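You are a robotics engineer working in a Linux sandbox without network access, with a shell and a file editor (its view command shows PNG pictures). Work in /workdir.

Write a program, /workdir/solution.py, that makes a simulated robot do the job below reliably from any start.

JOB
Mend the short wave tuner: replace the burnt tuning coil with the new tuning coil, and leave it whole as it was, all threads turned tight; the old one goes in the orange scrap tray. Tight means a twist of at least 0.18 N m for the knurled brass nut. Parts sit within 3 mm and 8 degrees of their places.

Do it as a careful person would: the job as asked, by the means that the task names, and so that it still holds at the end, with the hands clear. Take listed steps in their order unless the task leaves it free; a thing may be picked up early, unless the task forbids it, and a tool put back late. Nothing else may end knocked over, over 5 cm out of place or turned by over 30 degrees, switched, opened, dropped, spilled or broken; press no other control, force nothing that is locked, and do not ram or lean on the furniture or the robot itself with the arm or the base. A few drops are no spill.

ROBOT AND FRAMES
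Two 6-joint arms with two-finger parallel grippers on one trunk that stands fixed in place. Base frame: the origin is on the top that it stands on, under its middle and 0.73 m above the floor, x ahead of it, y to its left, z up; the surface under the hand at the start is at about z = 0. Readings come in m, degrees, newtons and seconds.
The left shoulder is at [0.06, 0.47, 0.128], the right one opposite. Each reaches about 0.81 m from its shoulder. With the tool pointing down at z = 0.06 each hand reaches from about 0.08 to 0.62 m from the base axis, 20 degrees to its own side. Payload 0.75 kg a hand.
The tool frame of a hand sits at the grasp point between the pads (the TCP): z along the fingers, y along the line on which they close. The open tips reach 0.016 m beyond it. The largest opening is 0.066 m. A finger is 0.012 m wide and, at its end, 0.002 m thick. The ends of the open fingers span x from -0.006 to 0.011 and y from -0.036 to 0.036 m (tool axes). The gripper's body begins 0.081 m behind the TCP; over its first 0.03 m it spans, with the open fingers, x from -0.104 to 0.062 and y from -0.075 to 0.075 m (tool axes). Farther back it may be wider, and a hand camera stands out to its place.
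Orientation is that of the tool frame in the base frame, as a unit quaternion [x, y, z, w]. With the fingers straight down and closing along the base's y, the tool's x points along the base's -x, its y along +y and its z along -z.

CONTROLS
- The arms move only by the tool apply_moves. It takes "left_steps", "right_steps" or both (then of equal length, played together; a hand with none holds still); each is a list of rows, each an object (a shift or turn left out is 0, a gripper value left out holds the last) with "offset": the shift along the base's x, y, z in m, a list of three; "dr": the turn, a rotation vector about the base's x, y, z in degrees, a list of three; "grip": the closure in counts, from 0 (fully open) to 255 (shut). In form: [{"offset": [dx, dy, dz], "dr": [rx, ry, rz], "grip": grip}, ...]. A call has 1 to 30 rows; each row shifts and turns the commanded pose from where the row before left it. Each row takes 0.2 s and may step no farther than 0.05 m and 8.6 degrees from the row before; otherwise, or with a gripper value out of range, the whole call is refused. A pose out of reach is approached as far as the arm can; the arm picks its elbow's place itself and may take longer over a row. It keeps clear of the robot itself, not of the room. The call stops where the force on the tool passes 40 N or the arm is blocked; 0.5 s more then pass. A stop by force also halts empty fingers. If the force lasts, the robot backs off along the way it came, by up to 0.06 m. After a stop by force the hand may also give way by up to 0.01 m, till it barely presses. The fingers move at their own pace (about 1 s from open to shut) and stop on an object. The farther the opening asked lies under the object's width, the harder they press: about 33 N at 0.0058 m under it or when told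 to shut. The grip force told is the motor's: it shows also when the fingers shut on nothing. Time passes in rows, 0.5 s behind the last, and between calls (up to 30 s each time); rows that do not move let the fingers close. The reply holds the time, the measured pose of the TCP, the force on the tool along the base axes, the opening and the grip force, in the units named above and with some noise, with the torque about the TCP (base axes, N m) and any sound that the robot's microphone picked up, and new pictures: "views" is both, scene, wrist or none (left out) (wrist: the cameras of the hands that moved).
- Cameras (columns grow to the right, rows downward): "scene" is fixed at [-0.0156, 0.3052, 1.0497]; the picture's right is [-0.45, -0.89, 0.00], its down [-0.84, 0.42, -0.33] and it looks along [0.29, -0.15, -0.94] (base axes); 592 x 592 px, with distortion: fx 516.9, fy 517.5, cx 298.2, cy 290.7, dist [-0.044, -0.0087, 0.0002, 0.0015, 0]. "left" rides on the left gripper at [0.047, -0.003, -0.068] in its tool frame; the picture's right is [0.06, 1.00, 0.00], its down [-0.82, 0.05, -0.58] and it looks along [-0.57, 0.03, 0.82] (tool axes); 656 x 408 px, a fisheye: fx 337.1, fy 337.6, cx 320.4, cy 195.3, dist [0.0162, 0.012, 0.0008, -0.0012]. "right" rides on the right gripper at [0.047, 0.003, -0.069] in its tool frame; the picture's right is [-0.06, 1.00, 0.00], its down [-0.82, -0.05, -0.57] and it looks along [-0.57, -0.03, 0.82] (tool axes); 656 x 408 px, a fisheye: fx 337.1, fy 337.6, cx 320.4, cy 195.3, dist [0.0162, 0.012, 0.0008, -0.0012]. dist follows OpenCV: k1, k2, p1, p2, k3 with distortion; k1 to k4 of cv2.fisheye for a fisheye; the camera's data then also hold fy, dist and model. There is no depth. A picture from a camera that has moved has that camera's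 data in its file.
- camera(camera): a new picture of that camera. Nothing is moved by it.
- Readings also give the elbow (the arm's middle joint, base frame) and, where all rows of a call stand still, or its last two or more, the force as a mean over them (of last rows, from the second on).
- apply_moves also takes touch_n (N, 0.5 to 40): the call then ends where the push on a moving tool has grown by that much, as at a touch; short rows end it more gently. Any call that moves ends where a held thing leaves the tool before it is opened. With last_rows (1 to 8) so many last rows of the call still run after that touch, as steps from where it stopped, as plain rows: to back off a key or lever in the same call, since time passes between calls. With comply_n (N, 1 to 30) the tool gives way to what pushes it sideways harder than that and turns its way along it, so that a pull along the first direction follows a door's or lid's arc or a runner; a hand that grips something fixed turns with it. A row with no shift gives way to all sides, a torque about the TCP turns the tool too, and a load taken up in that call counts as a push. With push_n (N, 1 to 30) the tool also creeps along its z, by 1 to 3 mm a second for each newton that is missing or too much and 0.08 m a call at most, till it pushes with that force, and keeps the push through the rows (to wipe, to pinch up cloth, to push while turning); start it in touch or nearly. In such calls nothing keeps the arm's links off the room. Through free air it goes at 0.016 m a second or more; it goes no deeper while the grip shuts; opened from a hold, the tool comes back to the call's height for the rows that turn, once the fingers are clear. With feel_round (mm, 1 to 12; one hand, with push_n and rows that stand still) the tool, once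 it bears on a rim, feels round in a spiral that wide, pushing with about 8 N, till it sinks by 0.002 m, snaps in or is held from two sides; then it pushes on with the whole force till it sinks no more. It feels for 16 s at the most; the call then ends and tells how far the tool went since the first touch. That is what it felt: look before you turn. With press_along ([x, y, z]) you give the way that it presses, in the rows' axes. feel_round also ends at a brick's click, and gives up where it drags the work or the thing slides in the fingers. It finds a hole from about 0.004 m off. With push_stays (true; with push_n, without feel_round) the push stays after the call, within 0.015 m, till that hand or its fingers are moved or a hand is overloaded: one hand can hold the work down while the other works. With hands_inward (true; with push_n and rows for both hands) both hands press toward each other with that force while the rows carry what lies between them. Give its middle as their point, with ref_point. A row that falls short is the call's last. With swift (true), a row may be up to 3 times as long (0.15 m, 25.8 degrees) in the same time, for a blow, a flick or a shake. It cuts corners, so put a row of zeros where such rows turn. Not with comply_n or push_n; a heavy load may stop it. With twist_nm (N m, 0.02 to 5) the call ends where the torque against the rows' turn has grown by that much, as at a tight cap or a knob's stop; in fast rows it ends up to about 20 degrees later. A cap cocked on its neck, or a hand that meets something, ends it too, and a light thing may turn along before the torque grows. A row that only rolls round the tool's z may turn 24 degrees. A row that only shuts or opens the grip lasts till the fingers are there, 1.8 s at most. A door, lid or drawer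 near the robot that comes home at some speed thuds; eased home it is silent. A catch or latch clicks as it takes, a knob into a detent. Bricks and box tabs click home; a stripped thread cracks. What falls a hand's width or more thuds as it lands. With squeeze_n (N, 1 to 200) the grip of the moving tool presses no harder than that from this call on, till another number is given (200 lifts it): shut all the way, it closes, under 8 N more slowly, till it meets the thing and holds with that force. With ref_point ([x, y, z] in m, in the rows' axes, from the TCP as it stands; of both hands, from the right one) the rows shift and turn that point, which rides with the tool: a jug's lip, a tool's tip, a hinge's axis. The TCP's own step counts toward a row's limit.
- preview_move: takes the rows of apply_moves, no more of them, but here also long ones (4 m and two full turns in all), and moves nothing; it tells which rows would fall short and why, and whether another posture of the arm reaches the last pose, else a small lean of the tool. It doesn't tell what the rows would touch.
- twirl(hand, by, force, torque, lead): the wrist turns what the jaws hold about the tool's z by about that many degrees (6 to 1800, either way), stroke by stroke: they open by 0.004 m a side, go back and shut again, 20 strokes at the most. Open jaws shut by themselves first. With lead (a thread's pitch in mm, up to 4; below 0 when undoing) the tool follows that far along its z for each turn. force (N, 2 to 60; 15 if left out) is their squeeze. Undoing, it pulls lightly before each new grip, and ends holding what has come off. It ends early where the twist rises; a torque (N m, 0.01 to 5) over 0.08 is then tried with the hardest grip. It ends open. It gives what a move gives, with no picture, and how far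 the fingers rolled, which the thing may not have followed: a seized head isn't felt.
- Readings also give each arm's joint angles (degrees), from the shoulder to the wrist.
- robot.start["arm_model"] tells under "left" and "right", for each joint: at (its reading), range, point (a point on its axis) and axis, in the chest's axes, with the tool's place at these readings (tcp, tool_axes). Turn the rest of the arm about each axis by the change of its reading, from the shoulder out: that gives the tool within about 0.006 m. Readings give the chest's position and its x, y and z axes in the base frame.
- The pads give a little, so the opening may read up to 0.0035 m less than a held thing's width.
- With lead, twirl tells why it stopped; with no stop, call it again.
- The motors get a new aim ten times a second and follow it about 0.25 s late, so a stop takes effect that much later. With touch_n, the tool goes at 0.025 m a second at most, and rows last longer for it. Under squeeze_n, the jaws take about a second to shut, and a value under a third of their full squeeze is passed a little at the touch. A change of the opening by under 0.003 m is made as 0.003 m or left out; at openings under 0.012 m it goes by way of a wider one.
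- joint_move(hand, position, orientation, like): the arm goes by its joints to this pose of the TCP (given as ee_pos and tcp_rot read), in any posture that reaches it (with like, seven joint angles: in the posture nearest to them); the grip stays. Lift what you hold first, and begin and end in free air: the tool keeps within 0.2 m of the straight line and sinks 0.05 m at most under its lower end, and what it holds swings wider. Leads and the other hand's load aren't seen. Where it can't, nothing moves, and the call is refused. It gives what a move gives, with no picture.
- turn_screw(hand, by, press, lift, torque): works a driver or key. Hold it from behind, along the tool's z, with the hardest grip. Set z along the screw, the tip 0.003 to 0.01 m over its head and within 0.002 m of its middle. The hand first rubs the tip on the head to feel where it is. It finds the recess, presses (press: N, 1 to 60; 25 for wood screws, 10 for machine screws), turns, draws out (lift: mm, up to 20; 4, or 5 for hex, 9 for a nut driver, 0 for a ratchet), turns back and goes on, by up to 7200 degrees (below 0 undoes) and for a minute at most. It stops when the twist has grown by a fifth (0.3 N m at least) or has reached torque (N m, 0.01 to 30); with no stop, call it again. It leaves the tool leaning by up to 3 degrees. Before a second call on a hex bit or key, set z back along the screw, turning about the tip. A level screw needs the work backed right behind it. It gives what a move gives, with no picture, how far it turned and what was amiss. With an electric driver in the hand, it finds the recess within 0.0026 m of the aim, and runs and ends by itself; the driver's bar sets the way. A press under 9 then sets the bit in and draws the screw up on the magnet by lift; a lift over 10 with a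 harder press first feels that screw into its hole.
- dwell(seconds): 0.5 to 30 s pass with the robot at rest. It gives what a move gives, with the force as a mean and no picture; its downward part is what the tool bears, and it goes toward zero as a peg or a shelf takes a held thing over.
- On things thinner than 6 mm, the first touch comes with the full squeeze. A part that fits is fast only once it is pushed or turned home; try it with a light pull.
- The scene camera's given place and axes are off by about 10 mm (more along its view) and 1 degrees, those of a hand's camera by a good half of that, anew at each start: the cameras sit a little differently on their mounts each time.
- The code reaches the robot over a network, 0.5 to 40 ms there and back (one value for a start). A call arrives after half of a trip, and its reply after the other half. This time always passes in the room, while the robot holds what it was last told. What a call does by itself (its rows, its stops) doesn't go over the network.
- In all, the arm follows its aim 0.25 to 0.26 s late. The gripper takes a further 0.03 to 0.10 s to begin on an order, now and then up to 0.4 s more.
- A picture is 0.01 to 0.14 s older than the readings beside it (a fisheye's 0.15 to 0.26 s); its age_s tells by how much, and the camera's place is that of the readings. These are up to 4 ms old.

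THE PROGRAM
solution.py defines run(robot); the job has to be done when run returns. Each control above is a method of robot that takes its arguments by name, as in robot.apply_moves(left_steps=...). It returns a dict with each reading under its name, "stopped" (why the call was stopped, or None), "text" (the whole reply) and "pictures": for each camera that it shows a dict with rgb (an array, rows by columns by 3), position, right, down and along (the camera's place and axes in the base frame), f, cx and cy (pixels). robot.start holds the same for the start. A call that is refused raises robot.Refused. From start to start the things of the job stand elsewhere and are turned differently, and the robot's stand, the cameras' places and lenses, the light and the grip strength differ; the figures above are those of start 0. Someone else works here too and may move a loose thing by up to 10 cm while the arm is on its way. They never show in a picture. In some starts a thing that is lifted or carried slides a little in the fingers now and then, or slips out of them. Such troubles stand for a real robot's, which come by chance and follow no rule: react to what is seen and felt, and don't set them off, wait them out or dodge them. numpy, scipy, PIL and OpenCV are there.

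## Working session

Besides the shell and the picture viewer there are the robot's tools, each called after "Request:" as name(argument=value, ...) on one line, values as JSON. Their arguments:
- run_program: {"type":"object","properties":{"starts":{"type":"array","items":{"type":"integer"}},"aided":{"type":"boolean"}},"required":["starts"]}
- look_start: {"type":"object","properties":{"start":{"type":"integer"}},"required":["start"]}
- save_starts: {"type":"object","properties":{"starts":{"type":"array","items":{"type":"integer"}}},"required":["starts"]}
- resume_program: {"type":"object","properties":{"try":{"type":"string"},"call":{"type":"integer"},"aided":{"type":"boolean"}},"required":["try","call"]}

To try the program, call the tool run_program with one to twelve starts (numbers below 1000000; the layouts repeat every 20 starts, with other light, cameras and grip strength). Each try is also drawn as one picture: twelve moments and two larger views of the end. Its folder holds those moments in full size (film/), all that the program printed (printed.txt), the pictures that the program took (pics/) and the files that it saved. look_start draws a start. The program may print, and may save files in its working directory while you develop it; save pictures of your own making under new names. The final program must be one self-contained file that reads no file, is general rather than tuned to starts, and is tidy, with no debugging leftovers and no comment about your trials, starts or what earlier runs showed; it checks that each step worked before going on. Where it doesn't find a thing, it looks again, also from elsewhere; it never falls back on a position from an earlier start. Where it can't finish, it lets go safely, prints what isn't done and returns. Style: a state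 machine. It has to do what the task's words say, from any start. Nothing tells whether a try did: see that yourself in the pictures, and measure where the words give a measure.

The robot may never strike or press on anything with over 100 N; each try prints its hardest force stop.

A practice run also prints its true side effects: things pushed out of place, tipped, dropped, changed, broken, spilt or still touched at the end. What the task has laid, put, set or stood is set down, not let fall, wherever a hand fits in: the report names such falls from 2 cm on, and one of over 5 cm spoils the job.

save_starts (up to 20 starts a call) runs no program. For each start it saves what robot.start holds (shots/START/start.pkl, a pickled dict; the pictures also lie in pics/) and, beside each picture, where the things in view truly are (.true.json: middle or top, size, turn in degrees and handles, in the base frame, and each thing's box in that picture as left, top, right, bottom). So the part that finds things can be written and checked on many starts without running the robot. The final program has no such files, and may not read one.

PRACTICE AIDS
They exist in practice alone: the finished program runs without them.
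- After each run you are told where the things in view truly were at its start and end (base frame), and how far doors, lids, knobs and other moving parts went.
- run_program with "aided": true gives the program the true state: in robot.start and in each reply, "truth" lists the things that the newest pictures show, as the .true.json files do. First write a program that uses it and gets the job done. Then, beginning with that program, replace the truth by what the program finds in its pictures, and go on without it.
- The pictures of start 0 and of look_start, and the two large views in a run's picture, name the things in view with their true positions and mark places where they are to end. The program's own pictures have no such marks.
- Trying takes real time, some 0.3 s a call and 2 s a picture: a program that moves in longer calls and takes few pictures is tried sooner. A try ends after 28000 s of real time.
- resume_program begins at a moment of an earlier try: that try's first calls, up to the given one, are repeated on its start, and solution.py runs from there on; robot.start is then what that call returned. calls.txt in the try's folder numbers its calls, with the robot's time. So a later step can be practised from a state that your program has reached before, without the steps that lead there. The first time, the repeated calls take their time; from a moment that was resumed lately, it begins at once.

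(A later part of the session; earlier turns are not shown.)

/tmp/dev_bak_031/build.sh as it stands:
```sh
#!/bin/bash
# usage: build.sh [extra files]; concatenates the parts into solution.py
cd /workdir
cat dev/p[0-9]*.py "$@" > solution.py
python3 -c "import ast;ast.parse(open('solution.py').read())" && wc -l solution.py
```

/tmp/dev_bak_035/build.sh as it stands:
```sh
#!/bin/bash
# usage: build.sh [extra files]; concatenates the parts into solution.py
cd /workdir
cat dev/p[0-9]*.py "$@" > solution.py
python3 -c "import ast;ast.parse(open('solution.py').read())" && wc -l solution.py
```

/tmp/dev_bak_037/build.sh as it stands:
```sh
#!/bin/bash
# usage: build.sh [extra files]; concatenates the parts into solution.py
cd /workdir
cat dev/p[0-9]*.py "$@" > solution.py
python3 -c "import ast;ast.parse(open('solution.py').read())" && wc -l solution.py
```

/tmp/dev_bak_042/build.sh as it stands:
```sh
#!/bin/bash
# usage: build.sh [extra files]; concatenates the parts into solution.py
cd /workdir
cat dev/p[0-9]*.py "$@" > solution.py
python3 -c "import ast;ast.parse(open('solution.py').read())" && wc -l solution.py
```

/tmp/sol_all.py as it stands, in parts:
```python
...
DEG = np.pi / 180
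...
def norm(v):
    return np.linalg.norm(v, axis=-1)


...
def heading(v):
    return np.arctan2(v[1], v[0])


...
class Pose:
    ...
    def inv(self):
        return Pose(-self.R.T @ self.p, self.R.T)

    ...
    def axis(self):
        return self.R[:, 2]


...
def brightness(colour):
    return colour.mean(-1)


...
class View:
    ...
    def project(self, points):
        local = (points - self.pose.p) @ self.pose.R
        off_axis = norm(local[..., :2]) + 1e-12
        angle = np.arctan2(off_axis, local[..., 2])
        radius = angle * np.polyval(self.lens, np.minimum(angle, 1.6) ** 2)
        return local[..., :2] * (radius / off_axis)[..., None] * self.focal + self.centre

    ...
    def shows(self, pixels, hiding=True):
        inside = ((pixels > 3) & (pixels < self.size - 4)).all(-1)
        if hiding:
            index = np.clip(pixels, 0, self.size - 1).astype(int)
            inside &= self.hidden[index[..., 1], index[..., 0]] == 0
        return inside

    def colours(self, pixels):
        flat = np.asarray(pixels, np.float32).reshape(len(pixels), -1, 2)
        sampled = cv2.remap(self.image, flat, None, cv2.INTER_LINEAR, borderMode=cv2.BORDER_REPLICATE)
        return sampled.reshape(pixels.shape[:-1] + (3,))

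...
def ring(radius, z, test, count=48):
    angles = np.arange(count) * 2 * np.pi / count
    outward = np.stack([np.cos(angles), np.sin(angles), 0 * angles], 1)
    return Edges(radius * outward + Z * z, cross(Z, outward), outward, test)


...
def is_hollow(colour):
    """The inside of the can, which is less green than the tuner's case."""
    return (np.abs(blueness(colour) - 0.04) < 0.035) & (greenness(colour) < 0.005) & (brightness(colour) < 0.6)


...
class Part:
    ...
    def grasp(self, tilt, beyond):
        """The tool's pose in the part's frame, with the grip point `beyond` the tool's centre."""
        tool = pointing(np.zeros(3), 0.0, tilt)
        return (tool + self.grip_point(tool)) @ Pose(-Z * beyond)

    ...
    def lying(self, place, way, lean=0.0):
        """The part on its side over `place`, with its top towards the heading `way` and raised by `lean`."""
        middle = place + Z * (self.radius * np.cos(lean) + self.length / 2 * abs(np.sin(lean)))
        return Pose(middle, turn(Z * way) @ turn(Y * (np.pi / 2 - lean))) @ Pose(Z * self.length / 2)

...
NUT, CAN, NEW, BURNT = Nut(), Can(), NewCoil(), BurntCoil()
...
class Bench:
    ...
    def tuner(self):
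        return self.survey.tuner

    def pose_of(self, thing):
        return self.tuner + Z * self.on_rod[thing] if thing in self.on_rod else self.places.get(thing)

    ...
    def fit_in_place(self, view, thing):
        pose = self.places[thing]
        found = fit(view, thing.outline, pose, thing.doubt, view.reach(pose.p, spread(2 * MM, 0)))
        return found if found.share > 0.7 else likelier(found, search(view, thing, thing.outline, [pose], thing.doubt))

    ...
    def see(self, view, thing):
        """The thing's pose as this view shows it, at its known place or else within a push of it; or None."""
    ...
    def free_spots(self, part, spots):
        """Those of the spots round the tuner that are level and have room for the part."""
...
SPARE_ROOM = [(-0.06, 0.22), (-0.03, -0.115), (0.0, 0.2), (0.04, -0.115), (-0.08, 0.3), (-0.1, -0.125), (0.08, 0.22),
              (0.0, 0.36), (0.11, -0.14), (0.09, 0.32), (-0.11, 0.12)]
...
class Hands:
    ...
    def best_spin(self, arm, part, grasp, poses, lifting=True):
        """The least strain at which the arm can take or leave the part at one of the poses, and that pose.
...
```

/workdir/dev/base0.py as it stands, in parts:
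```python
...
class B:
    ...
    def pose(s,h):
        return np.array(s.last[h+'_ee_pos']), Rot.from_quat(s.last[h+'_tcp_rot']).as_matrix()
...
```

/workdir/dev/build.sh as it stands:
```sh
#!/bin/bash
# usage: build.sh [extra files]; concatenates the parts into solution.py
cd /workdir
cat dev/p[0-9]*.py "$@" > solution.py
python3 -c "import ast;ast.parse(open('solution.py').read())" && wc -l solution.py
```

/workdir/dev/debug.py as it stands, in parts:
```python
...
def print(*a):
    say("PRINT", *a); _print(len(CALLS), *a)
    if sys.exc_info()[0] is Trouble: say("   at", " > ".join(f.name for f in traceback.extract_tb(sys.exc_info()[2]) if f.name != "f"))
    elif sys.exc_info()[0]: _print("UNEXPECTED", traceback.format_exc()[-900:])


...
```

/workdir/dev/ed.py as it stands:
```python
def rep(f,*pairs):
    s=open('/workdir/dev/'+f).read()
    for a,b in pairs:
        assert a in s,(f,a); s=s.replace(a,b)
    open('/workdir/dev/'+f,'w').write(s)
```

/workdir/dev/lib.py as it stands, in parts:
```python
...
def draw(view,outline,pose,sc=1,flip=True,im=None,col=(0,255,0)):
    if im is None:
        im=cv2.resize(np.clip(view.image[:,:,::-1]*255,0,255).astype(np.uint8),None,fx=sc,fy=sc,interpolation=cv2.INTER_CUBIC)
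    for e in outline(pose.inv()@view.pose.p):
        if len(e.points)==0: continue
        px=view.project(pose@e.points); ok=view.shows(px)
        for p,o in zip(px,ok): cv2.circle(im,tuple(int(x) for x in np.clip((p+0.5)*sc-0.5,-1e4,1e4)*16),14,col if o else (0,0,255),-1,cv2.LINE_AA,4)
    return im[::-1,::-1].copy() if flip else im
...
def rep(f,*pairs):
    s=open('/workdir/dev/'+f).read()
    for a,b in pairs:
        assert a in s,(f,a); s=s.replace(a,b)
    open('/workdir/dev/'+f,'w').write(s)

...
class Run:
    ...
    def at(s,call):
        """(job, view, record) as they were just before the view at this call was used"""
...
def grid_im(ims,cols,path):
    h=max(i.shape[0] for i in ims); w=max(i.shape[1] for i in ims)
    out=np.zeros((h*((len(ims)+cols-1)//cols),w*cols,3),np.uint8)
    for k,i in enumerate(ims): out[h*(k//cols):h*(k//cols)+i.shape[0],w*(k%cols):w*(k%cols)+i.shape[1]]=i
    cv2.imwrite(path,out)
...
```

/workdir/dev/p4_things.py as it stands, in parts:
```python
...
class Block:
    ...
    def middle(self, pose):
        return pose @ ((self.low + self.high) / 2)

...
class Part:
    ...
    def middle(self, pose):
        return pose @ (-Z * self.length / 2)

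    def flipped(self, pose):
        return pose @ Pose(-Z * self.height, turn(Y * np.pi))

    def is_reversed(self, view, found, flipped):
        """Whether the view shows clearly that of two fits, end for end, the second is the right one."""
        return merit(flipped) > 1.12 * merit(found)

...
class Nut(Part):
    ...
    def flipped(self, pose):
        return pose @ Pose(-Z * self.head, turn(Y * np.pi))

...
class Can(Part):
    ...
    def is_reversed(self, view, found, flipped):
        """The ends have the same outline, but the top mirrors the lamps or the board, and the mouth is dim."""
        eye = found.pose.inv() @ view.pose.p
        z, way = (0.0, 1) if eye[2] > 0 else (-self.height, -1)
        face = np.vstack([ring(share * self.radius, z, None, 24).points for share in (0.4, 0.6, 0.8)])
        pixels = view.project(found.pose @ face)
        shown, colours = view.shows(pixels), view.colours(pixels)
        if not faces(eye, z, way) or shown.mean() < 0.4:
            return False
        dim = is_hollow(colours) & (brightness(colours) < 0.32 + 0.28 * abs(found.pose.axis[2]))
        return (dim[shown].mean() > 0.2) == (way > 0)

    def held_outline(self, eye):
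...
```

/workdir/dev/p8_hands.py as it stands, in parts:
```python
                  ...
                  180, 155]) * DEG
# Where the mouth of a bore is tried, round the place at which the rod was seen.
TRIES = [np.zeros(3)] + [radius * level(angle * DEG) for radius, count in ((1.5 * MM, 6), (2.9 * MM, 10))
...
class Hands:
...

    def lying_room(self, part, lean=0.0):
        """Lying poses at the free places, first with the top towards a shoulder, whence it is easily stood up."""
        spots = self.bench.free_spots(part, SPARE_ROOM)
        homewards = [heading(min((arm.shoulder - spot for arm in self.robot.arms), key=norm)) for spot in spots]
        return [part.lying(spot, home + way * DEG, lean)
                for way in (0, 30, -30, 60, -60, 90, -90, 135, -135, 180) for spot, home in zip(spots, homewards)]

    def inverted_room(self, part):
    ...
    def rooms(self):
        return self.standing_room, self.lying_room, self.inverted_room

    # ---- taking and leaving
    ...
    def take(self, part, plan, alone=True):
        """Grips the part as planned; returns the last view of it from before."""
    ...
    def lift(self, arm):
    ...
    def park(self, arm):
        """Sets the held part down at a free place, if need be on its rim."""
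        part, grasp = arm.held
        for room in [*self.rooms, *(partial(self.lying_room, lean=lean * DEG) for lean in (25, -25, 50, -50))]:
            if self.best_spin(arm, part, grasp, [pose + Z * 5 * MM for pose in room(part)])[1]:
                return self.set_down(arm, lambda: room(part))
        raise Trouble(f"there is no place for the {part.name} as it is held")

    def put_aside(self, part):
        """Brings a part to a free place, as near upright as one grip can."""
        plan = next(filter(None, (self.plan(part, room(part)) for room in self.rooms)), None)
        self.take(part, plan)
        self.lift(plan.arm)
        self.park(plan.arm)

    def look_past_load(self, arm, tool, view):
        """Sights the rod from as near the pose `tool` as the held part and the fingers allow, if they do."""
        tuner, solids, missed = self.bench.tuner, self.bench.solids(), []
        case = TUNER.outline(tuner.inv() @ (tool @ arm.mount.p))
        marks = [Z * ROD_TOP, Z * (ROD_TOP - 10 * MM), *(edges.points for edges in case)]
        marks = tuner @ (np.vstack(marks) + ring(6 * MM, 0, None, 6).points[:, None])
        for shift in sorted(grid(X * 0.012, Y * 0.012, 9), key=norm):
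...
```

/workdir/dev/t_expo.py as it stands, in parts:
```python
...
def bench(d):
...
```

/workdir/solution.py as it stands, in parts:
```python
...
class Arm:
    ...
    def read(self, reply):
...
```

```bash
cd /workdir; dev/L 045_start203 542 1250 140 | grep "see can\|plan can\|PRINT\|lowered" | head -90
```

```text
 542 PRINT MISCHIEF (0.0, -0.1)
 546   see can 74/0.72 [ 343.5 -134.9   12.8]  err [3.2 5.7 2.8] tilt 179/180
 546 plan can None
 546 plan can ('right', 125, array([28.2, 31.6, 93.6, 50.2, 84. , 50.1]))
 549   see can 60/0.56 [ 341.4 -135.1   10.8]  err [2.5 6.3 0.8] tilt 178/180
 573 lowered 0.5 r w 51.7 up 5.6 tw 0.09 load [ 146.4 -146.6   36.6]
 579   see can 51/0.71 [ 493.6 -178.    38.4]  err [6.1 7.8 0.2] tilt 88/90
 582   see can 92/0.83 [ 494.9 -179.1   37.5]  err [ 7.3  6.  -0.2] tilt 89/90
 582 plan can None
 582 plan can ('right', 108, array([ 41.4,  27.9,  89. , -20.9,  54. ,  57.6]))
 585   see can 41/1.00 [ 491.9 -179.    38.7]  err [4.3 6.4 1.5] tilt 90/90
 603 lowered 3.2 r w 52.0 up 5.5 tw -0.07 load [ 146.2 -146.1   39.3]
 609   see can 51/0.72 [ 495.2 -180.7   37.9]  err [4.6 6.7 0.7] tilt 90/90
 612   see can 84/0.76 [ 497.6 -181.4   37.5]  err [ 7.   5.6 -0.2] tilt 89/90
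 612 plan can None
 612 plan can ('right', 108, array([ 41. ,  28. ,  88.8, -20.8,  54. ,  57.1]))
 615   see can 41/1.00 [ 494.8 -181.3   38.3]  err [4.2 6.1 1.1] tilt 90/90
 634 lowered 0.0 r w 51.7 up 5.2 tw 0.02 load [ 144.3 -145.3   36.1]
 640   see can 53/0.74 [ 494.2 -175.1   37.1]  err [ 4.7  7.4 -0.1] tilt 90/90
 643   see can 86/0.77 [ 496.6 -176.3   37.4]  err [ 7.1  6.7 -0.3] tilt 89/90
 643 plan can None
 643 plan can ('right', 108, array([ 41.6,  28.8,  87.6, -20.9,  55. ,  59.1]))
 646   see can 41/1.00 [ 493.4 -175.8   38.5]  err [3.8 6.8 1.2] tilt 90/90
 666 lowered 2.1 r w 52.2 up 5.0 tw -0.02 load [ 145.9 -146.1   38.1]
 672   see can 51/0.72 [ 494.1 -180.3   37.5]  err [4.5 7.1 0.4] tilt 90/90
 675   see can 85/0.77 [ 496.4 -180.9   37.4]  err [ 6.8  6.2 -0.3] tilt 89/90
 675 plan can None
 675 plan can ('right', 108, array([ 41.1,  27.9,  89.1, -20.7,  53.8,  57.2]))
 678   see can 41/1.00 [ 493.4 -181.    38.6]  err [3.8 6.5 1.4] tilt 90/90
 697 lowered 2.1 r w 52.1 up 6.4 tw -0.05 load [ 144.7 -143.1   38.1]
 703   see can 45/0.62 [ 494.3 -173.    37.1]  err [4.7 7.5 0.1] tilt 90/90
 706   see can 88/0.79 [ 496.3 -173.4   37.1]  err [ 6.7  6.7 -0.4] tilt 89/90
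 706 plan can None
 706 plan can ('right', 108, array([ 41.7,  28.8,  87.5, -20.3,  54.7,  57.5]))
 709   see can 41/1.00 [ 493.7 -173.4   38.4]  err [4.2 7.2 1.2] tilt 90/90
 728 lowered 3.8 r w 52.8 up 6.8 tw -0.13 load [ 145.5 -147.3   39.8]
 734   see can 55/0.77 [ 494.5 -179.7   37.9]  err [5.  6.7 0.6] tilt 90/90
 737   see can 88/0.79 [ 496.4 -180.    36.8]  err [ 6.7  5.9 -0.6] tilt 89/90
 737 plan can None
 737 plan can ('right', 108, array([ 41. ,  28.2,  88.6, -20.1,  54.2,  56.6]))
 740   see can 41/1.00 [ 494.2 -180.1   38.6]  err [4.6 6.3 1.4] tilt 90/90
 756 lowered 2.8 r w 52.8 up 4.9 tw -0.01 load [ 145.2 -145.5   38.9]
 762   see can 49/0.69 [ 494.  -178.9   37.2]  err [4.4 7.4 0.1] tilt 90/90
 765   see can 90/0.81 [ 496.2 -179.5   37.2]  err [ 6.7  7.4 -0.4] tilt 89/90
 765 plan can None
 765 plan can ('right', 108, array([ 41.3,  28.3,  88.3, -20.7,  54.6,  58.6]))
 768   see can 41/1.00 [ 493.4 -179.5   38.3]  err [3.8 6.9 1.2] tilt 90/90
 785 lowered 3.5 r w 52.8 up 6.5 tw -0.00 load [ 145.6 -144.6   39.5]
 791   see can 50/0.70 [ 493.9 -177.5   37.9]  err [4.2 6.4 0.6] tilt 89/90
 794   see can 88/0.79 [ 496.1 -178.    37.2]  err [ 6.5  6.3 -0.4] tilt 89/90
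 794 plan can None
 794 plan can ('right', 108, array([ 41.3,  28.2,  88.5, -20.5,  54.2,  57.8]))
 797   see can 41/1.00 [ 493.3 -177.4   38.4]  err [3.6 6.4 1.2] tilt 90/90
 814 lowered 1.7 r w 52.8 up 4.9 tw 0.01 load [ 144.6 -146.8   37.8]
 820   see can 53/0.75 [ 493.7 -182.2   36.9]  err [ 5.1  7.1 -0.1] tilt 90/90
 823   see can 87/0.78 [ 495.7 -183.1   36.9]  err [ 7.   5.7 -0.5] tilt 89/90
 823 plan can None
 823 plan can ('right', 108, array([ 40.7,  27.7,  89.4, -20.2,  53.8,  56.3]))
 826   see can 42/1.00 [ 493.2 -183.1   38.4]  err [4.6 6.3 1.3] tilt 90/90
 843 lowered 1.1 r w 52.8 up 5.8 tw -0.00 load [ 145.1 -145.3   37.1]
 849   see can 50/0.70 [ 495.5 -176.1   36. ]  err [ 5.9  7.1 -0.3] tilt 91/90
 852   see can 89/0.80 [ 496.9 -177.3   37.5]  err [ 7.2  5.7 -0.2] tilt 89/90
 852 plan can None
 852 plan can ('right', 108, array([ 41.3,  28.3,  88.4, -20.7,  54.1,  57.4]))
 855   see can 41/1.00 [ 494.1 -177.3   38.5]  err [4.5 6.2 1.4] tilt 90/90
 875 lowered 2.7 r w 52.8 up 5.9 tw -0.02 load [ 144.3 -144.6   38.8]
 881   see can 56/0.79 [ 493.6 -178.    37.8]  err [4.  6.3 0.4] tilt 89/90
 884   see can 88/0.79 [ 496.1 -178.1   37. ]  err [ 6.4  5.5 -0.5] tilt 89/90
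 884 plan can None
 884 plan can ('right', 108, array([ 41.1,  28.1,  88.6, -20.1,  54. ,  56.3]))
 887   see can 41/1.00 [ 493.2 -178.2   38.5]  err [3.6 6.  1.3] tilt 90/90
 906 lowered 2.0 r w 52.9 up 7.6 tw 0.06 load [ 145.3 -145.8   38.1]
 912   see can 50/0.70 [ 495.5 -178.1   37.1]  err [ 4.8  6.8 -0. ] tilt 90/90
 915   see can 85/0.77 [ 497.7 -178.6   37.6]  err [ 7.   5.9 -0.2] tilt 89/90
 915 plan can None
 915 plan can ('right', 108, array([ 41.1,  28.1,  88.6, -20.7,  53.7,  56.4]))
 918   see can 41/1.00 [ 494.8 -178.6   38.2]  err [4.1 6.3 1. ] tilt 90/90
 938 lowered 2.1 r w 52.8 up 7.6 tw -0.04 load [ 144.9 -144.7   38.2]
 944   see can 51/0.72 [ 494.3 -177.3   36.7]  err [4.7 7.2 0.6] tilt 90/90
 947   see can 86/0.77 [ 496.8 -178.2   37.4]  err [7.3 6.7 0.7] tilt 89/90
 947 plan can None
 947 plan can ('right', 108, array([ 41.4,  28.5,  88. , -20.9,  54.7,  58.9]))
 950   see can 41/1.00 [ 493.7 -177.8   37.5]  err [4.1 6.7 1.5] tilt 90/90
 969 lowered 0.8 r w 52.7 up 7.6 tw -0.00 load [ 144.4 -144.9   36.9]
 975   see can 54/0.76 [ 494.1 -176.4   36.6]  err [ 4.4  7.5 -0.4] tilt 90/90
 978   see can 86/0.77 [ 496.4 -176.8   36.9]  err [ 6.6  6.7 -0.5] tilt 89/90
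 978 plan can None
 978 plan can ('right', 108, array([ 41.2,  28.4,  88.3, -20.1,  54.2,  56. ]))
 981   see can 40/1.00 [ 493.5 -177.    38.6]  err [3.9 7.  1.3] tilt 90/90
 999 lowered 2.5 r w 52.8 up 4.9 tw -0.01 load [ 145.7 -147.    38.6]
```

```bash
cd /workdir/dev; export PYTHONPATH=.:$PYTHONPATH; cat > /tmp/t_j.py <<'E'
from lib import *
R=Run('045_start203')
job,view,v=R.at(615); b=job.bench; b.board=np.array([[0.2,b.tuner.p[1]-0.4],[0.53,b.tuner.p[1]+0.48]])
for a in job.robot.arms:
    if a is not view.arm: a.errors=[x for x in R.views[:80] if x['arm']==a.name][-1]['errors']
p=b.pose_of(CAN); print(p.p,p.axis)
spots=b.free_spots(CAN,SPARE_ROOM); print(spots)
arm=job.robot.right
for tilt in (90,-90,72,108,125):
    g=CAN.grasp(tilt*DEG,CAN.beyonds[0]); print('tilt',tilt,'take',job.best_spin(arm,CAN,g,[p])[0])
    for way in (0,30,-30,60,-60,90,-90,135,-135,180):
        print('   ',way,np.array([job.best_spin(arm,CAN,g,[CAN.lying(s,heading(min((a.shoulder-s for a in job.robot.arms),key=norm))+way*DEG)])[0] for s in spots]))
E
python3 /tmp/t_j.py | head -70; cat t_plan.py
```

```text
[ 0.5  -0.18  0.04] [ 0.99 -0.14  0.02]
[[ 0.42  0.19  0.01]
 [ 0.34  0.33  0.01]
 [ 0.46 -0.17  0.01]
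 [ 0.43  0.29  0.01]]
tilt 90 take inf
    0 [ inf  inf 2.37  inf]
    30 [ inf  inf 2.23  inf]
    -30 [ inf  inf 0.22  inf]
    60 [ inf  inf 1.54  inf]
    -60 [ inf  inf 0.13  inf]
    90 [ inf  inf 1.88  inf]
    -90 [ inf  inf 0.58  inf]
    135 [inf inf inf inf]
    -135 [inf inf 1.4 inf]
    180 [inf inf inf inf]
tilt -90 take inf
    0 [ inf  inf 2.23  inf]
    30 [inf inf 1.4 inf]
    -30 [inf inf inf inf]
    60 [ inf  inf 1.41  inf]
    -60 [inf inf inf inf]
    90 [ inf  inf 1.45  inf]
    -90 [ inf  inf 1.45  inf]
    135 [inf inf inf inf]
    -135 [ inf  inf 1.61  inf]
    180 [inf inf  3. inf]
tilt 72 take inf
    0 [ inf  inf 1.62  inf]
    30 [ inf  inf 0.42  inf]
    -30 [ inf  inf 0.19  inf]
    60 [ inf  inf 1.47  inf]
    -60 [ inf  inf 0.12  inf]
    90 [inf inf inf inf]
    -90 [inf inf inf inf]
    135 [inf inf inf inf]
    -135 [ inf  inf 1.41  inf]
    180 [inf inf inf inf]
tilt 108 take 0.7324691861262974
    0 [ inf  inf 3.66  inf]
    30 [ inf  inf 2.36  inf]
    -30 [inf inf inf inf]
    60 [ inf  inf 1.61  inf]
    -60 [inf inf inf inf]
    90 [ inf  inf 0.65  inf]
    -90 [ inf  inf 1.53  inf]
    135 [ inf  inf 0.95  inf]
    -135 [ inf  inf 1.39  inf]
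    180 [ inf  inf 0.49  inf]
tilt 125 take 0.2047117065557916
    0 [inf inf inf inf]
    30 [inf inf inf inf]
    -30 [inf inf inf inf]
    60 [ inf  inf 2.08  inf]
    -60 [inf inf inf inf]
    90 [inf inf inf inf]
    -90 [inf inf inf inf]
    135 [ inf  inf 0.18  inf]
    -135 [inf inf inf inf]
    180 [ inf  inf 1.19  inf]
from lib import *
import json,time
def setup(s):
    st=pickle.load(open(f'/workdir/shots/{s}/start.pkl','rb')); J=Job(Link(st)); b=J.bench
    for a in J.robot.arms:
        v=b.view(st['pictures'][a.name],a); b.survey.see_fingers(v); b.see_tuner(v)
    b.board[:]=[[.2,b.tuner.p[1]-.4],[.53,b.tuner.p[1]+.48]]
    for a in J.robot.arms[::-1]:
        v=b.view(st['pictures'][a.name],a)
        for th in (STAND,NEW) if a.name=='left' else (TRAY,): b.see(v,th)
    if NEW in b.places: p=b.places[NEW]; b.places[NEW]=NEW.lying(p@(-Z*.03)*[1,1,0]+Z*.01,heading(p.axis))
    for th in (TRAY,STAND):
        if th in b.places: p=b.places[th]; b.places[th]=upright(p.p*[1,1,0],heading(p.R[:,0]))
    return J
def show(J,part,plan,targets=None):
    if plan is None: return 'NONE'
    a=plan.arm; g=plan.grasp; tilt=np.arctan2(g.axis[0],-g.axis[2])/DEG
    s1,_=J.best_spin(a,part,g,[J.bench.pose_of(part)]); o=f'{a.name[0]} t{tilt:.0f} s{s1:.1f}'
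    if targets: 
        s2,p=J.best_spin(a,part,g,targets); o+=f'/{s2:.1f}'
        if part is NEW: o+=f' b{-(g.inv()@(-Z*part.grip_depth))[2]*-1e3:.0f} q{(a.posture(p@g)/DEG)[3:].round()}'
    return o
if __name__=='__main__':
  for s in [int(x) for x in sys.argv[1:]]:
    J=setup(s); b=J.bench; t0=time.time(); o=f'{s} y{b.tuner.p[1]:.2f} '
    b.board[:]=[[b.tuner.p[0]-.143,b.tuner.p[1]-.4],[.53,b.tuner.p[1]+.48]]
    p=J.plan(NUT); o+='nut '+show(J,NUT,p,J.standing_room(NUT)); b.note(NUT,J.best_spin(p.arm,NUT,p.grasp,J.standing_room(NUT))[1]); o+=f' {b.places[NUT].p*1e3}'
    p=J.plan(CAN,J.standing_room(CAN)); o+=' | can '+show(J,CAN,p,J.standing_room(CAN)); b.note(CAN,J.best_spin(p.arm,CAN,p.grasp,J.standing_room(CAN))[1])
    o+=f' {(b.tuner.inv()@b.places[CAN].p)[:2]}'
    b.forget(BURNT); b.on_rod[NEW]=.118; b.places.pop(NEW,None); print(o)
    for part,spots in ((CAN,[b.places[CAN].p*[1,1,0]+Z*.01,b.tuner@np.array([-.11,-.03,.01])]),(NUT,[b.places[NUT].p*[1,1,0],b.tuner@np.array([-.11,0,.01]),b.tuner@np.array([.1,0,.01]),b.tuner@np.array([-.04,.04,DECK])])):
        T=[b.tuner+Z*part.loose]
        for spot in spots:
            o=f'   {part.name} {spot*1e3}: '
            for nm,pose in [('up',part.standing(spot)),('inv',Pose(spot,turn(Y*np.pi)))]+[(w,part.lying(spot,w*DEG)) for w in (0,90,180,270)]:
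                b.places[part]=pose; p=J.plan(part,T); how='rod'
                if p is None: p=J.plan(part,J.standing_room(part)); how='stand'
                if p is None: p=J.plan(part,J.lying_room(part)); how='lie'
                o+=f'{nm}>'+(f'{how} {p.arm.name[0]}{np.arctan2(p.grasp.axis[0],-p.grasp.axis[2])/DEG:.0f}' if p else 'NONE')+' | '
            print(o,f't{time.time()-t0:.0f}',flush=True)
        b.forget(part); b.on_rod[part]=part.home
```

```bash
cd /workdir/dev; export PYTHONPATH=.:$PYTHONPATH; cat > /tmp/t_g.py <<'E'
from lib import *
ims=[]
for run,calls in (('045_start215',(282,289,446)),('045_start207',(451,459)),('045_start203',(310,317,324,457,464))):
    R=Run(run)
    for c in calls:
        job,view,v=R.at(c); b=job.bench
        t=[x for x in v['truth'] if x['name']=='screening can'][0]
        f=b.fit_in_place(view,CAN); pose=f.pose
        eye=pose.inv()@view.pose.p; z=-CAN.height
        px=view.project(pose@np.vstack([ring(s*CAN.radius,z,None,24).points for s in (0.4,0.6,0.8)])); sh=view.shows(px); col=view.colours(px)
        print(run,c,pose.axis,f.found,round(f.share,2),'look',round((z-eye[2])/norm(eye),2),'shown',sh.mean().round(2),'dim',(is_hollow(col))[sh].mean().round(2) if sh.any() else None)
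        ims.append(cv2.resize(draw(view,CAN.outline,pose),None,fx=0.75,fy=0.75))
grid_im(ims,4,'/tmp/g.png')
E
python3 /tmp/t_g.py
```

```text
045_start215 282 [-0.01 -0.01 -1.  ] 82 0.75 look 0.61 shown 1.0 dim 0.0
045_start215 289 [ 0.02 -0.05 -1.  ] 62 0.57 look 0.53 shown 1.0 dim 0.19
045_start215 446 [-0.03 -0.02 -1.  ] 61 0.56 look 0.51 shown 1.0 dim 0.19
045_start207 451 [ 0.02  0.   -1.  ] 66 0.61 look 0.56 shown 1.0 dim 0.11
045_start207 459 [ 0.01  0.   -1.  ] 65 0.61 look 0.56 shown 1.0 dim 0.11
045_start203 310 [-0.01 -0.01 -1.  ] 76 0.81 look 0.59 shown 1.0 dim 0.03
045_start203 317 [ 0.  0. -1.] 94 1.0 look 0.6 shown 1.0 dim 0.01
045_start203 324 [ 0.01  0.   -1.  ] 94 1.0 look 0.6 shown 1.0 dim 0.04
045_start203 457 [ 0.02  0.   -1.  ] 85 0.7 look 0.57 shown 1.0 dim 0.04
045_start203 464 [ 0.01  0.02 -1.  ] 81 0.64 look 0.56 shown 1.0 dim 0.1
```

View /tmp/g.png

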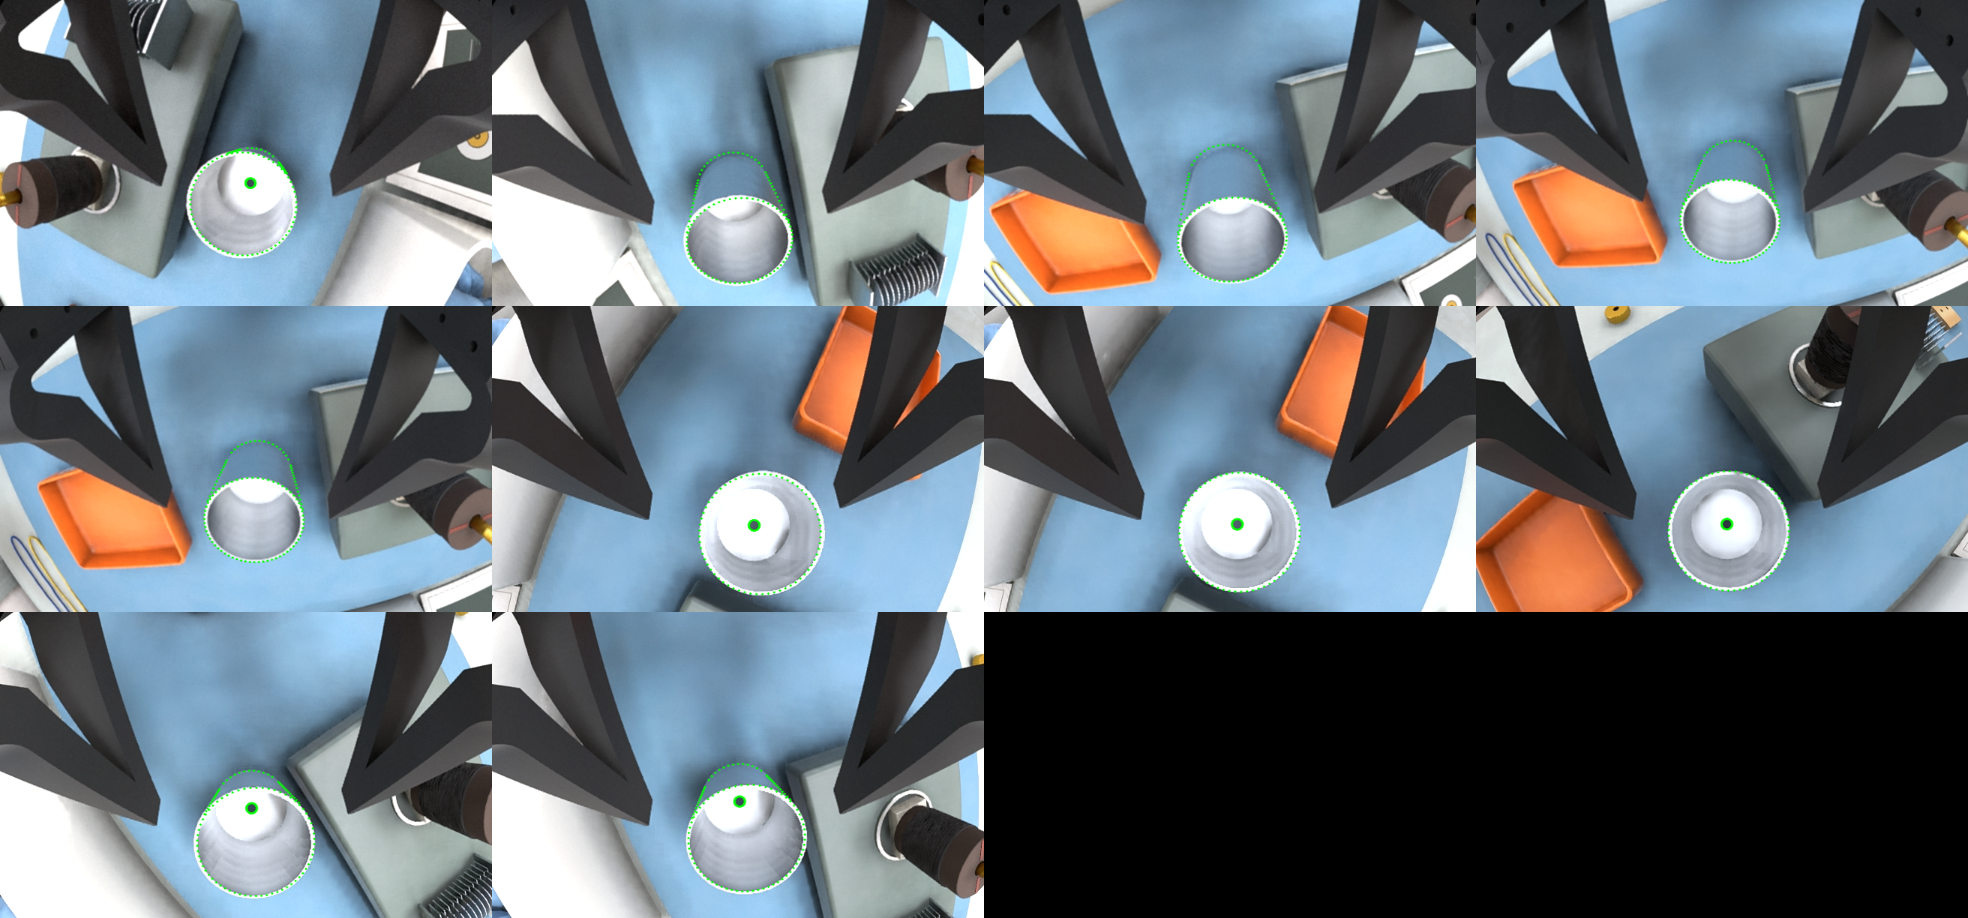

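```bash
cd /workdir/dev; export PYTHONPATH=.:$PYTHONPATH; python3 - <<'E'
from ed import rep
rep('p4_things.py',
('''        """The ends have the same outline, but the top mirrors the lamps or the board, and the mouth is dim."""
''','''        """The top mirrors the lamps or the board; the mouth is dim, unless the lamps shine straight into it."""
'''),
('''        dim = is_hollow(colours) & (brightness(colours) < 0.32 + 0.28 * abs(found.pose.axis[2]))
        return (dim[shown].mean() > 0.2) == (way > 0)
''','''        steepness = abs(found.pose.axis[2])
        dim = (is_hollow(colours) & (brightness(colours) < 0.32 + 0.28 * steepness))[shown].mean() > 0.2
        return dim == (way > 0) if dim or steepness < 0.7 else super().is_reversed(view, found, flipped)
'''))
rep('p8_hands.py',
('''    def lying_room(self, part, lean=0.0):
''','''    def lying_room(self, part, lean=0.0, ways=WAYS):
'''),
('''        return [part.lying(spot, home + way * DEG, lean)
                for way in (0, 30, -30, 60, -60, 90, -90, 135, -135, 180) for spot, home in zip(spots, homewards)]
''','''        return [part.lying(spot, home + way, lean) for way in ways for spot, home in zip(spots, homewards)]
'''),
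('''        return self.standing_room, self.lying_room, self.inverted_room
''','''        return self.standing_room, partial(self.lying_room, ways=WAYS[:-3]), self.lying_room, self.inverted_room
'''),
('''# Where the mouth of a bore''','''# Angles by which the top of a lying part may be turned away from the nearer shoulder.
WAYS = np.array([0, 30, -30, 60, -60, 90, -90, 135, -135, 180]) * DEG
# Where the mouth of a bore'''),
('''        """Brings a part to a free place, as near upright as one grip can."""
        plan = next(filter(None, (self.plan(part, room(part)) for room in self.rooms)), None)
        self.take(part, plan)
        self.lift(plan.arm)
        self.park(plan.arm)
''','''        """Brings a part to a free place, as near upright as one grip can.

        Where a loose part lay counts as a setback, so that it is not put back there again and again.
        """
        loose = part not in self.bench.on_rod
        plan = next(filter(None, (self.plan(part, room(part)) for room in self.rooms)), None)
        self.take(part, plan)
        self.lift(plan.arm)
        self.park(plan.arm)
        if loose:
            self.setbacks.append(plan.pose @ plan.grasp)
'''))
E
sed -i 's/if sys.exc_info()\[0\] is Trouble:/if sys.exc_info()[0] in (Trouble, NoWay):/' debug.py
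cat > t_ends2.py <<'E'
"""replay see(CAN) from the recorded state wherever the can is loose; compare the way round with the truth (upright) or list it (lying)"""
from lib import *
import multiprocessing as mp
cv2.setNumThreads(1)
def work(run):
    R=Run(run); out=[]
    for v in R.views:
        t=[x for x in v['truth'] or [] if x['name']=='screening can' and 'centre' in x]
        if v['held'] or not t or 'can' not in v['places'] or 20<t[0]['tilt']<160: continue
        job,view,_=R.at(v['call']); b=job.bench; b.board=np.array([[0.2,b.tuner.p[1]-0.4],[0.53,b.tuner.p[1]+0.48]])
        p=b.places[CAN]; up=t[0]['tilt']<90
        if norm(CAN.middle(p)-t[0]['centre'])>0.02 or not view.shows(view.project(p.p)) or norm(p.p-view.pose.p)>0.4 or abs(p.axis[2])<0.9: continue
        if (p.axis[2]>0)!=up: p=CAN.flipped(p)
        r=[]
        for prior in (p,CAN.flipped(p)):
            b.places[CAN]=prior; q=b.see(view,CAN); r.append('none' if q is None else 'ok' if q.axis[2]*(1 if up else -1)>0.9 else 'WRONG')
        out.append(('up' if up else 'inv',*r,f"{run}:{v['call']}"))
    return out
with mp.Pool(2) as P: res=sum(P.map(work,sys.argv[1:],1),[])
stat={}
for x in res: stat.setdefault(x[:3],[]).append(x[3])
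for k,s in sorted(stat.items()): print(k,len(s),s[:8] if k[1]!='ok' else '')
E
time timeout 570 python3 t_ends2.py 044_start219 044_start202 044_start200 045_start215 045_start207 045_start203 042_start219 036_start20{0,1,2,3,4,5,6,7,8,9} 037_start21{0,1,2,3,4,5,6,7,8,9}
```

```text
('inv', 'ok', 'WRONG') 5 
('inv', 'ok', 'none') 3 
('inv', 'ok', 'ok') 72 
('up', 'ok', 'ok') 159 
real	2m17.515s
user	4m22.344s
sys	0m2.610s
```

```bash
cd /workdir; dev/build.sh dev/debug.py dev/x12.py
```

```text
2467 solution.py
```

Request:
run_program(starts=[215,207,203], aided=true)

```text
start 215: the program ran to its end; ended at 1565 s after 1165 calls; force stops 0; side effects: none; picture: runs/046_start215/film.png
truly, at the start (base frame, m): screening can middle [0.345, -0.09, 0.092], turned -90.0 degrees; new tuning coil middle [0.329, 0.136, 0.026], turned -114.0 degrees; knurled brass nut middle [0.345, -0.09, 0.134], turned -90.0 degrees; orange scrap tray top [0.345, -0.33, 0.014], turned -90.0 degrees; tuner case middle [0.345, -0.05, 0.076], turned -90.0 degrees; tuner repair board middle [0.365, -0.05, 0.01], turned -90.0 degrees; orange scrap tray middle [0.345, -0.33, 0.025], turned -90.0 degrees; tuner leaflet middle [0.645, 0.178, 0.133], turned -90.0 degrees; blue antistatic t-shirt middle [0.635, -0.168, 0.049], its own corners (two of the hem, then the upper outer ends) [[0.543, -0.176, 0.01], [0.645, -0.148, 0.007], [0.554, -0.296, 0.017], [0.567, -0.108, 0.006]], the middle of its top edge [0.743, -0.199, 0.01], 12% lying open
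truly, at the end (base frame, m): screening can middle [0.345, -0.091, 0.092], turned 35.0 degrees; new tuning coil middle [0.345, -0.091, 0.088], turned -89.0 degrees; knurled brass nut middle [0.345, -0.091, 0.134], turned -140.0 degrees; burnt tuning coil middle [0.345, -0.335, 0.03], turned -1.0 degrees; orange scrap tray top [0.345, -0.331, 0.014], turned -90.0 degrees; orange scrap tray middle [0.345, -0.331, 0.025], turned -90.0 degrees; black measuring lead middle [0.461, 0.422, 0.002]; red measuring lead middle [0.461, 0.475, 0.002]; yellow measuring lead middle [0.462, -0.522, 0.002]; blue measuring lead middle [0.461, -0.575, 0.002]; black test plug middle [0.592, 0.408, 0.007], turned -90.0 degrees; black test plug middle [0.592, 0.436, 0.007], turned -90.0 degrees; red test plug middle [0.592, 0.461, 0.007], turned -90.0 degrees; red test plug middle [0.592, 0.489, 0.007], turned -90.0 degrees; yellow test plug middle [0.592, -0.508, 0.007], turned -90.0 degrees; tuner case middle [0.345, -0.051, 0.076], turned -90.0 degrees
233 MISCHIEF (0.099, 0.024)
297 Trouble in pulling the burnt coil out of its socket: the can has left the fingers
338 MISCHIEF (0.099, -0.04)
406 MISCHIEF (0.0, -0.1)
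483 MISCHIEF (-0.099, 0.0)
719 Trouble in putting the nut on the rod: the fingers missed the nut
1157 After 6.1 turns the nut took 0.28 N m, and 0.37 in a new grip.
1165 The tuner is mended.

start 207: the program ran to its end; ended at 1611 s after 1235 calls; force stops 0; side effects: none; picture: runs/046_start207/film.png
truly, at the start (base frame, m): screening can middle [0.345, 0.01, 0.092], turned -90.0 degrees; new tuning coil middle [0.346, 0.378, 0.026], turned 179.0 degrees; knurled brass nut middle [0.345, 0.01, 0.134], turned -90.0 degrees; orange scrap tray top [0.345, -0.23, 0.014], turned -90.0 degrees; tuner case middle [0.345, 0.05, 0.076], turned -90.0 degrees; tuner repair board middle [0.365, 0.05, 0.01], turned -90.0 degrees; orange scrap tray middle [0.345, -0.23, 0.025], turned -90.0 degrees; tuner leaflet middle [0.645, 0.278, 0.133], turned -90.0 degrees; blue antistatic t-shirt middle [0.635, -0.068, 0.049], its own corners (two of the hem, then the upper outer ends) [[0.543, -0.076, 0.01], [0.645, -0.048, 0.007], [0.554, -0.196, 0.017], [0.567, -0.008, 0.006]], the middle of its top edge [0.743, -0.099, 0.01], 12% lying open; washing basket middle [0.643, -0.09, 0.06], turned -90.0 degrees
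truly, at the end (base frame, m): screening can middle [0.344, 0.009, 0.092], turned -31.0 degrees; knurled brass nut middle [0.344, 0.01, 0.134], turned 25.0 degrees; burnt tuning coil middle [0.344, -0.237, 0.03], turned 1.0 degrees; orange scrap tray top [0.345, -0.234, 0.014], turned -89.0 degrees; orange scrap tray middle [0.345, -0.234, 0.025], turned -89.0 degrees; yellow measuring lead middle [0.462, -0.422, 0.002]; blue measuring lead middle [0.461, -0.475, 0.002]; black measuring lead middle [0.461, 0.522, 0.002]; red measuring lead middle [0.461, 0.575, 0.002]; yellow test plug middle [0.592, -0.408, 0.007], turned -90.0 degrees; yellow test plug middle [0.592, -0.436, 0.007], turned -90.0 degrees; blue test plug middle [0.592, -0.461, 0.007], turned -90.0 degrees; black test plug middle [0.592, 0.508, 0.007], turned -90.0 degrees; blue test plug middle [0.592, -0.489, 0.007], turned -90.0 degrees; tuner case middle [0.344, 0.05, 0.076], turned -90.0 degrees; black test plug middle [0.592, 0.536, 0.007], turned -90.0 degrees
276 MISCHIEF skipped (0.099, 0.024)
367 MISCHIEF (0.099, -0.04)
438 MISCHIEF (0.0, -0.1)
510 MISCHIEF (-0.099, 0.0)
1227 After 6.0 turns the nut took 0.32 N m, and 0.32 in a new grip.
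1235 The tuner is mended.

start 203: the program ran to its end; ended at 1757 s after 1324 calls; force stops 0; side effects: none; picture: runs/046_start203/film.png
truly, at the start (base frame, m): screening can middle [0.345, -0.04, 0.092], turned -90.0 degrees; new tuning coil middle [0.256, 0.197, 0.026], turned -177.0 degrees; knurled brass nut middle [0.345, -0.04, 0.134], turned -90.0 degrees; orange scrap tray top [0.345, -0.28, 0.014], turned -90.0 degrees; tuner case middle [0.345, 0.0, 0.076], turned -90.0 degrees; tuner repair board middle [0.365, 0.0, 0.01], turned -90.0 degrees; orange scrap tray middle [0.345, -0.28, 0.025], turned -90.0 degrees; tuner leaflet middle [0.645, 0.228, 0.133], turned -90.0 degrees; blue antistatic t-shirt middle [0.635, -0.118, 0.049], its own corners (two of the hem, then the upper outer ends) [[0.543, -0.126, 0.01], [0.645, -0.098, 0.007], [0.554, -0.246, 0.017], [0.567, -0.058, 0.006]], the middle of its top edge [0.743, -0.149, 0.01], 12% lying open; washing basket middle [0.643, -0.14, 0.06], turned -90.0 degrees
truly, at the end (base frame, m): screening can middle [0.344, -0.041, 0.092], turned 3.0 degrees; new tuning coil middle [0.344, -0.041, 0.088], turned 90.0 degrees; knurled brass nut middle [0.344, -0.041, 0.134], turned -110.0 degrees; burnt tuning coil middle [0.349, -0.279, 0.03], turned 180.0 degrees; orange scrap tray top [0.345, -0.28, 0.014], turned -90.0 degrees; orange scrap tray middle [0.345, -0.28, 0.025], turned -90.0 degrees; black measuring lead middle [0.461, 0.472, 0.002]; yellow measuring lead middle [0.462, -0.472, 0.002]; red measuring lead middle [0.461, 0.525, 0.002]; blue measuring lead middle [0.461, -0.525, 0.002]; black test plug middle [0.592, 0.458, 0.007], turned -90.0 degrees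; yellow test plug middle [0.592, -0.458, 0.007], turned -90.0 degrees; black test plug middle [0.592, 0.486, 0.007], turned -90.0 degrees; yellow test plug middle [0.592, -0.486, 0.007], turned -90.0 degrees; red test plug middle [0.592, 0.511, 0.007], turned -90.0 degrees; blue test plug middle [0.592, -0.511, 0.007], turned -90.0 degrees
239 MISCHIEF (0.099, 0.024)
247 Trouble in taking off the can: the can is not where it was
369 MISCHIEF (0.099, -0.04)
391 Trouble in taking off the can: the can has left the fingers
470 MISCHIEF (0.0, -0.1)
558 MISCHIEF (-0.099, 0.0)
1316 After 6.1 turns the nut took 0.32 N m, and 0.33 in a new grip.
1324 The tuner is mended.
```

```bash
cd /workdir; dev/build.sh; cp solution.py /tmp/solution_047.py; awk 'length>120{print FILENAME":"FNR": "length}' solution.py; grep -n -i "truth\|pickle\|open(\|mischief\|debug\|start [0-9]\|trial\|aided\|TODO" solution.py; python3 -m pyflakes solution.py 2>/dev/null; python3 - <<'E'
import ast,re
s=open('/workdir/solution.py').read(); t=ast.parse(s)
names=[n.name for n in ast.walk(t) if isinstance(n,(ast.FunctionDef,ast.ClassDef))]
print('unused:',[n for n in set(names) if len(re.findall(r'\b'+n+r'\b',s))<2])
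E
md5sum solution.py
```

```text
2326 solution.py
unused: ['__sub__', '__matmul__', '__add__']
afce37735b0376502b5ff2b71d7fcbf9  solution.py
```

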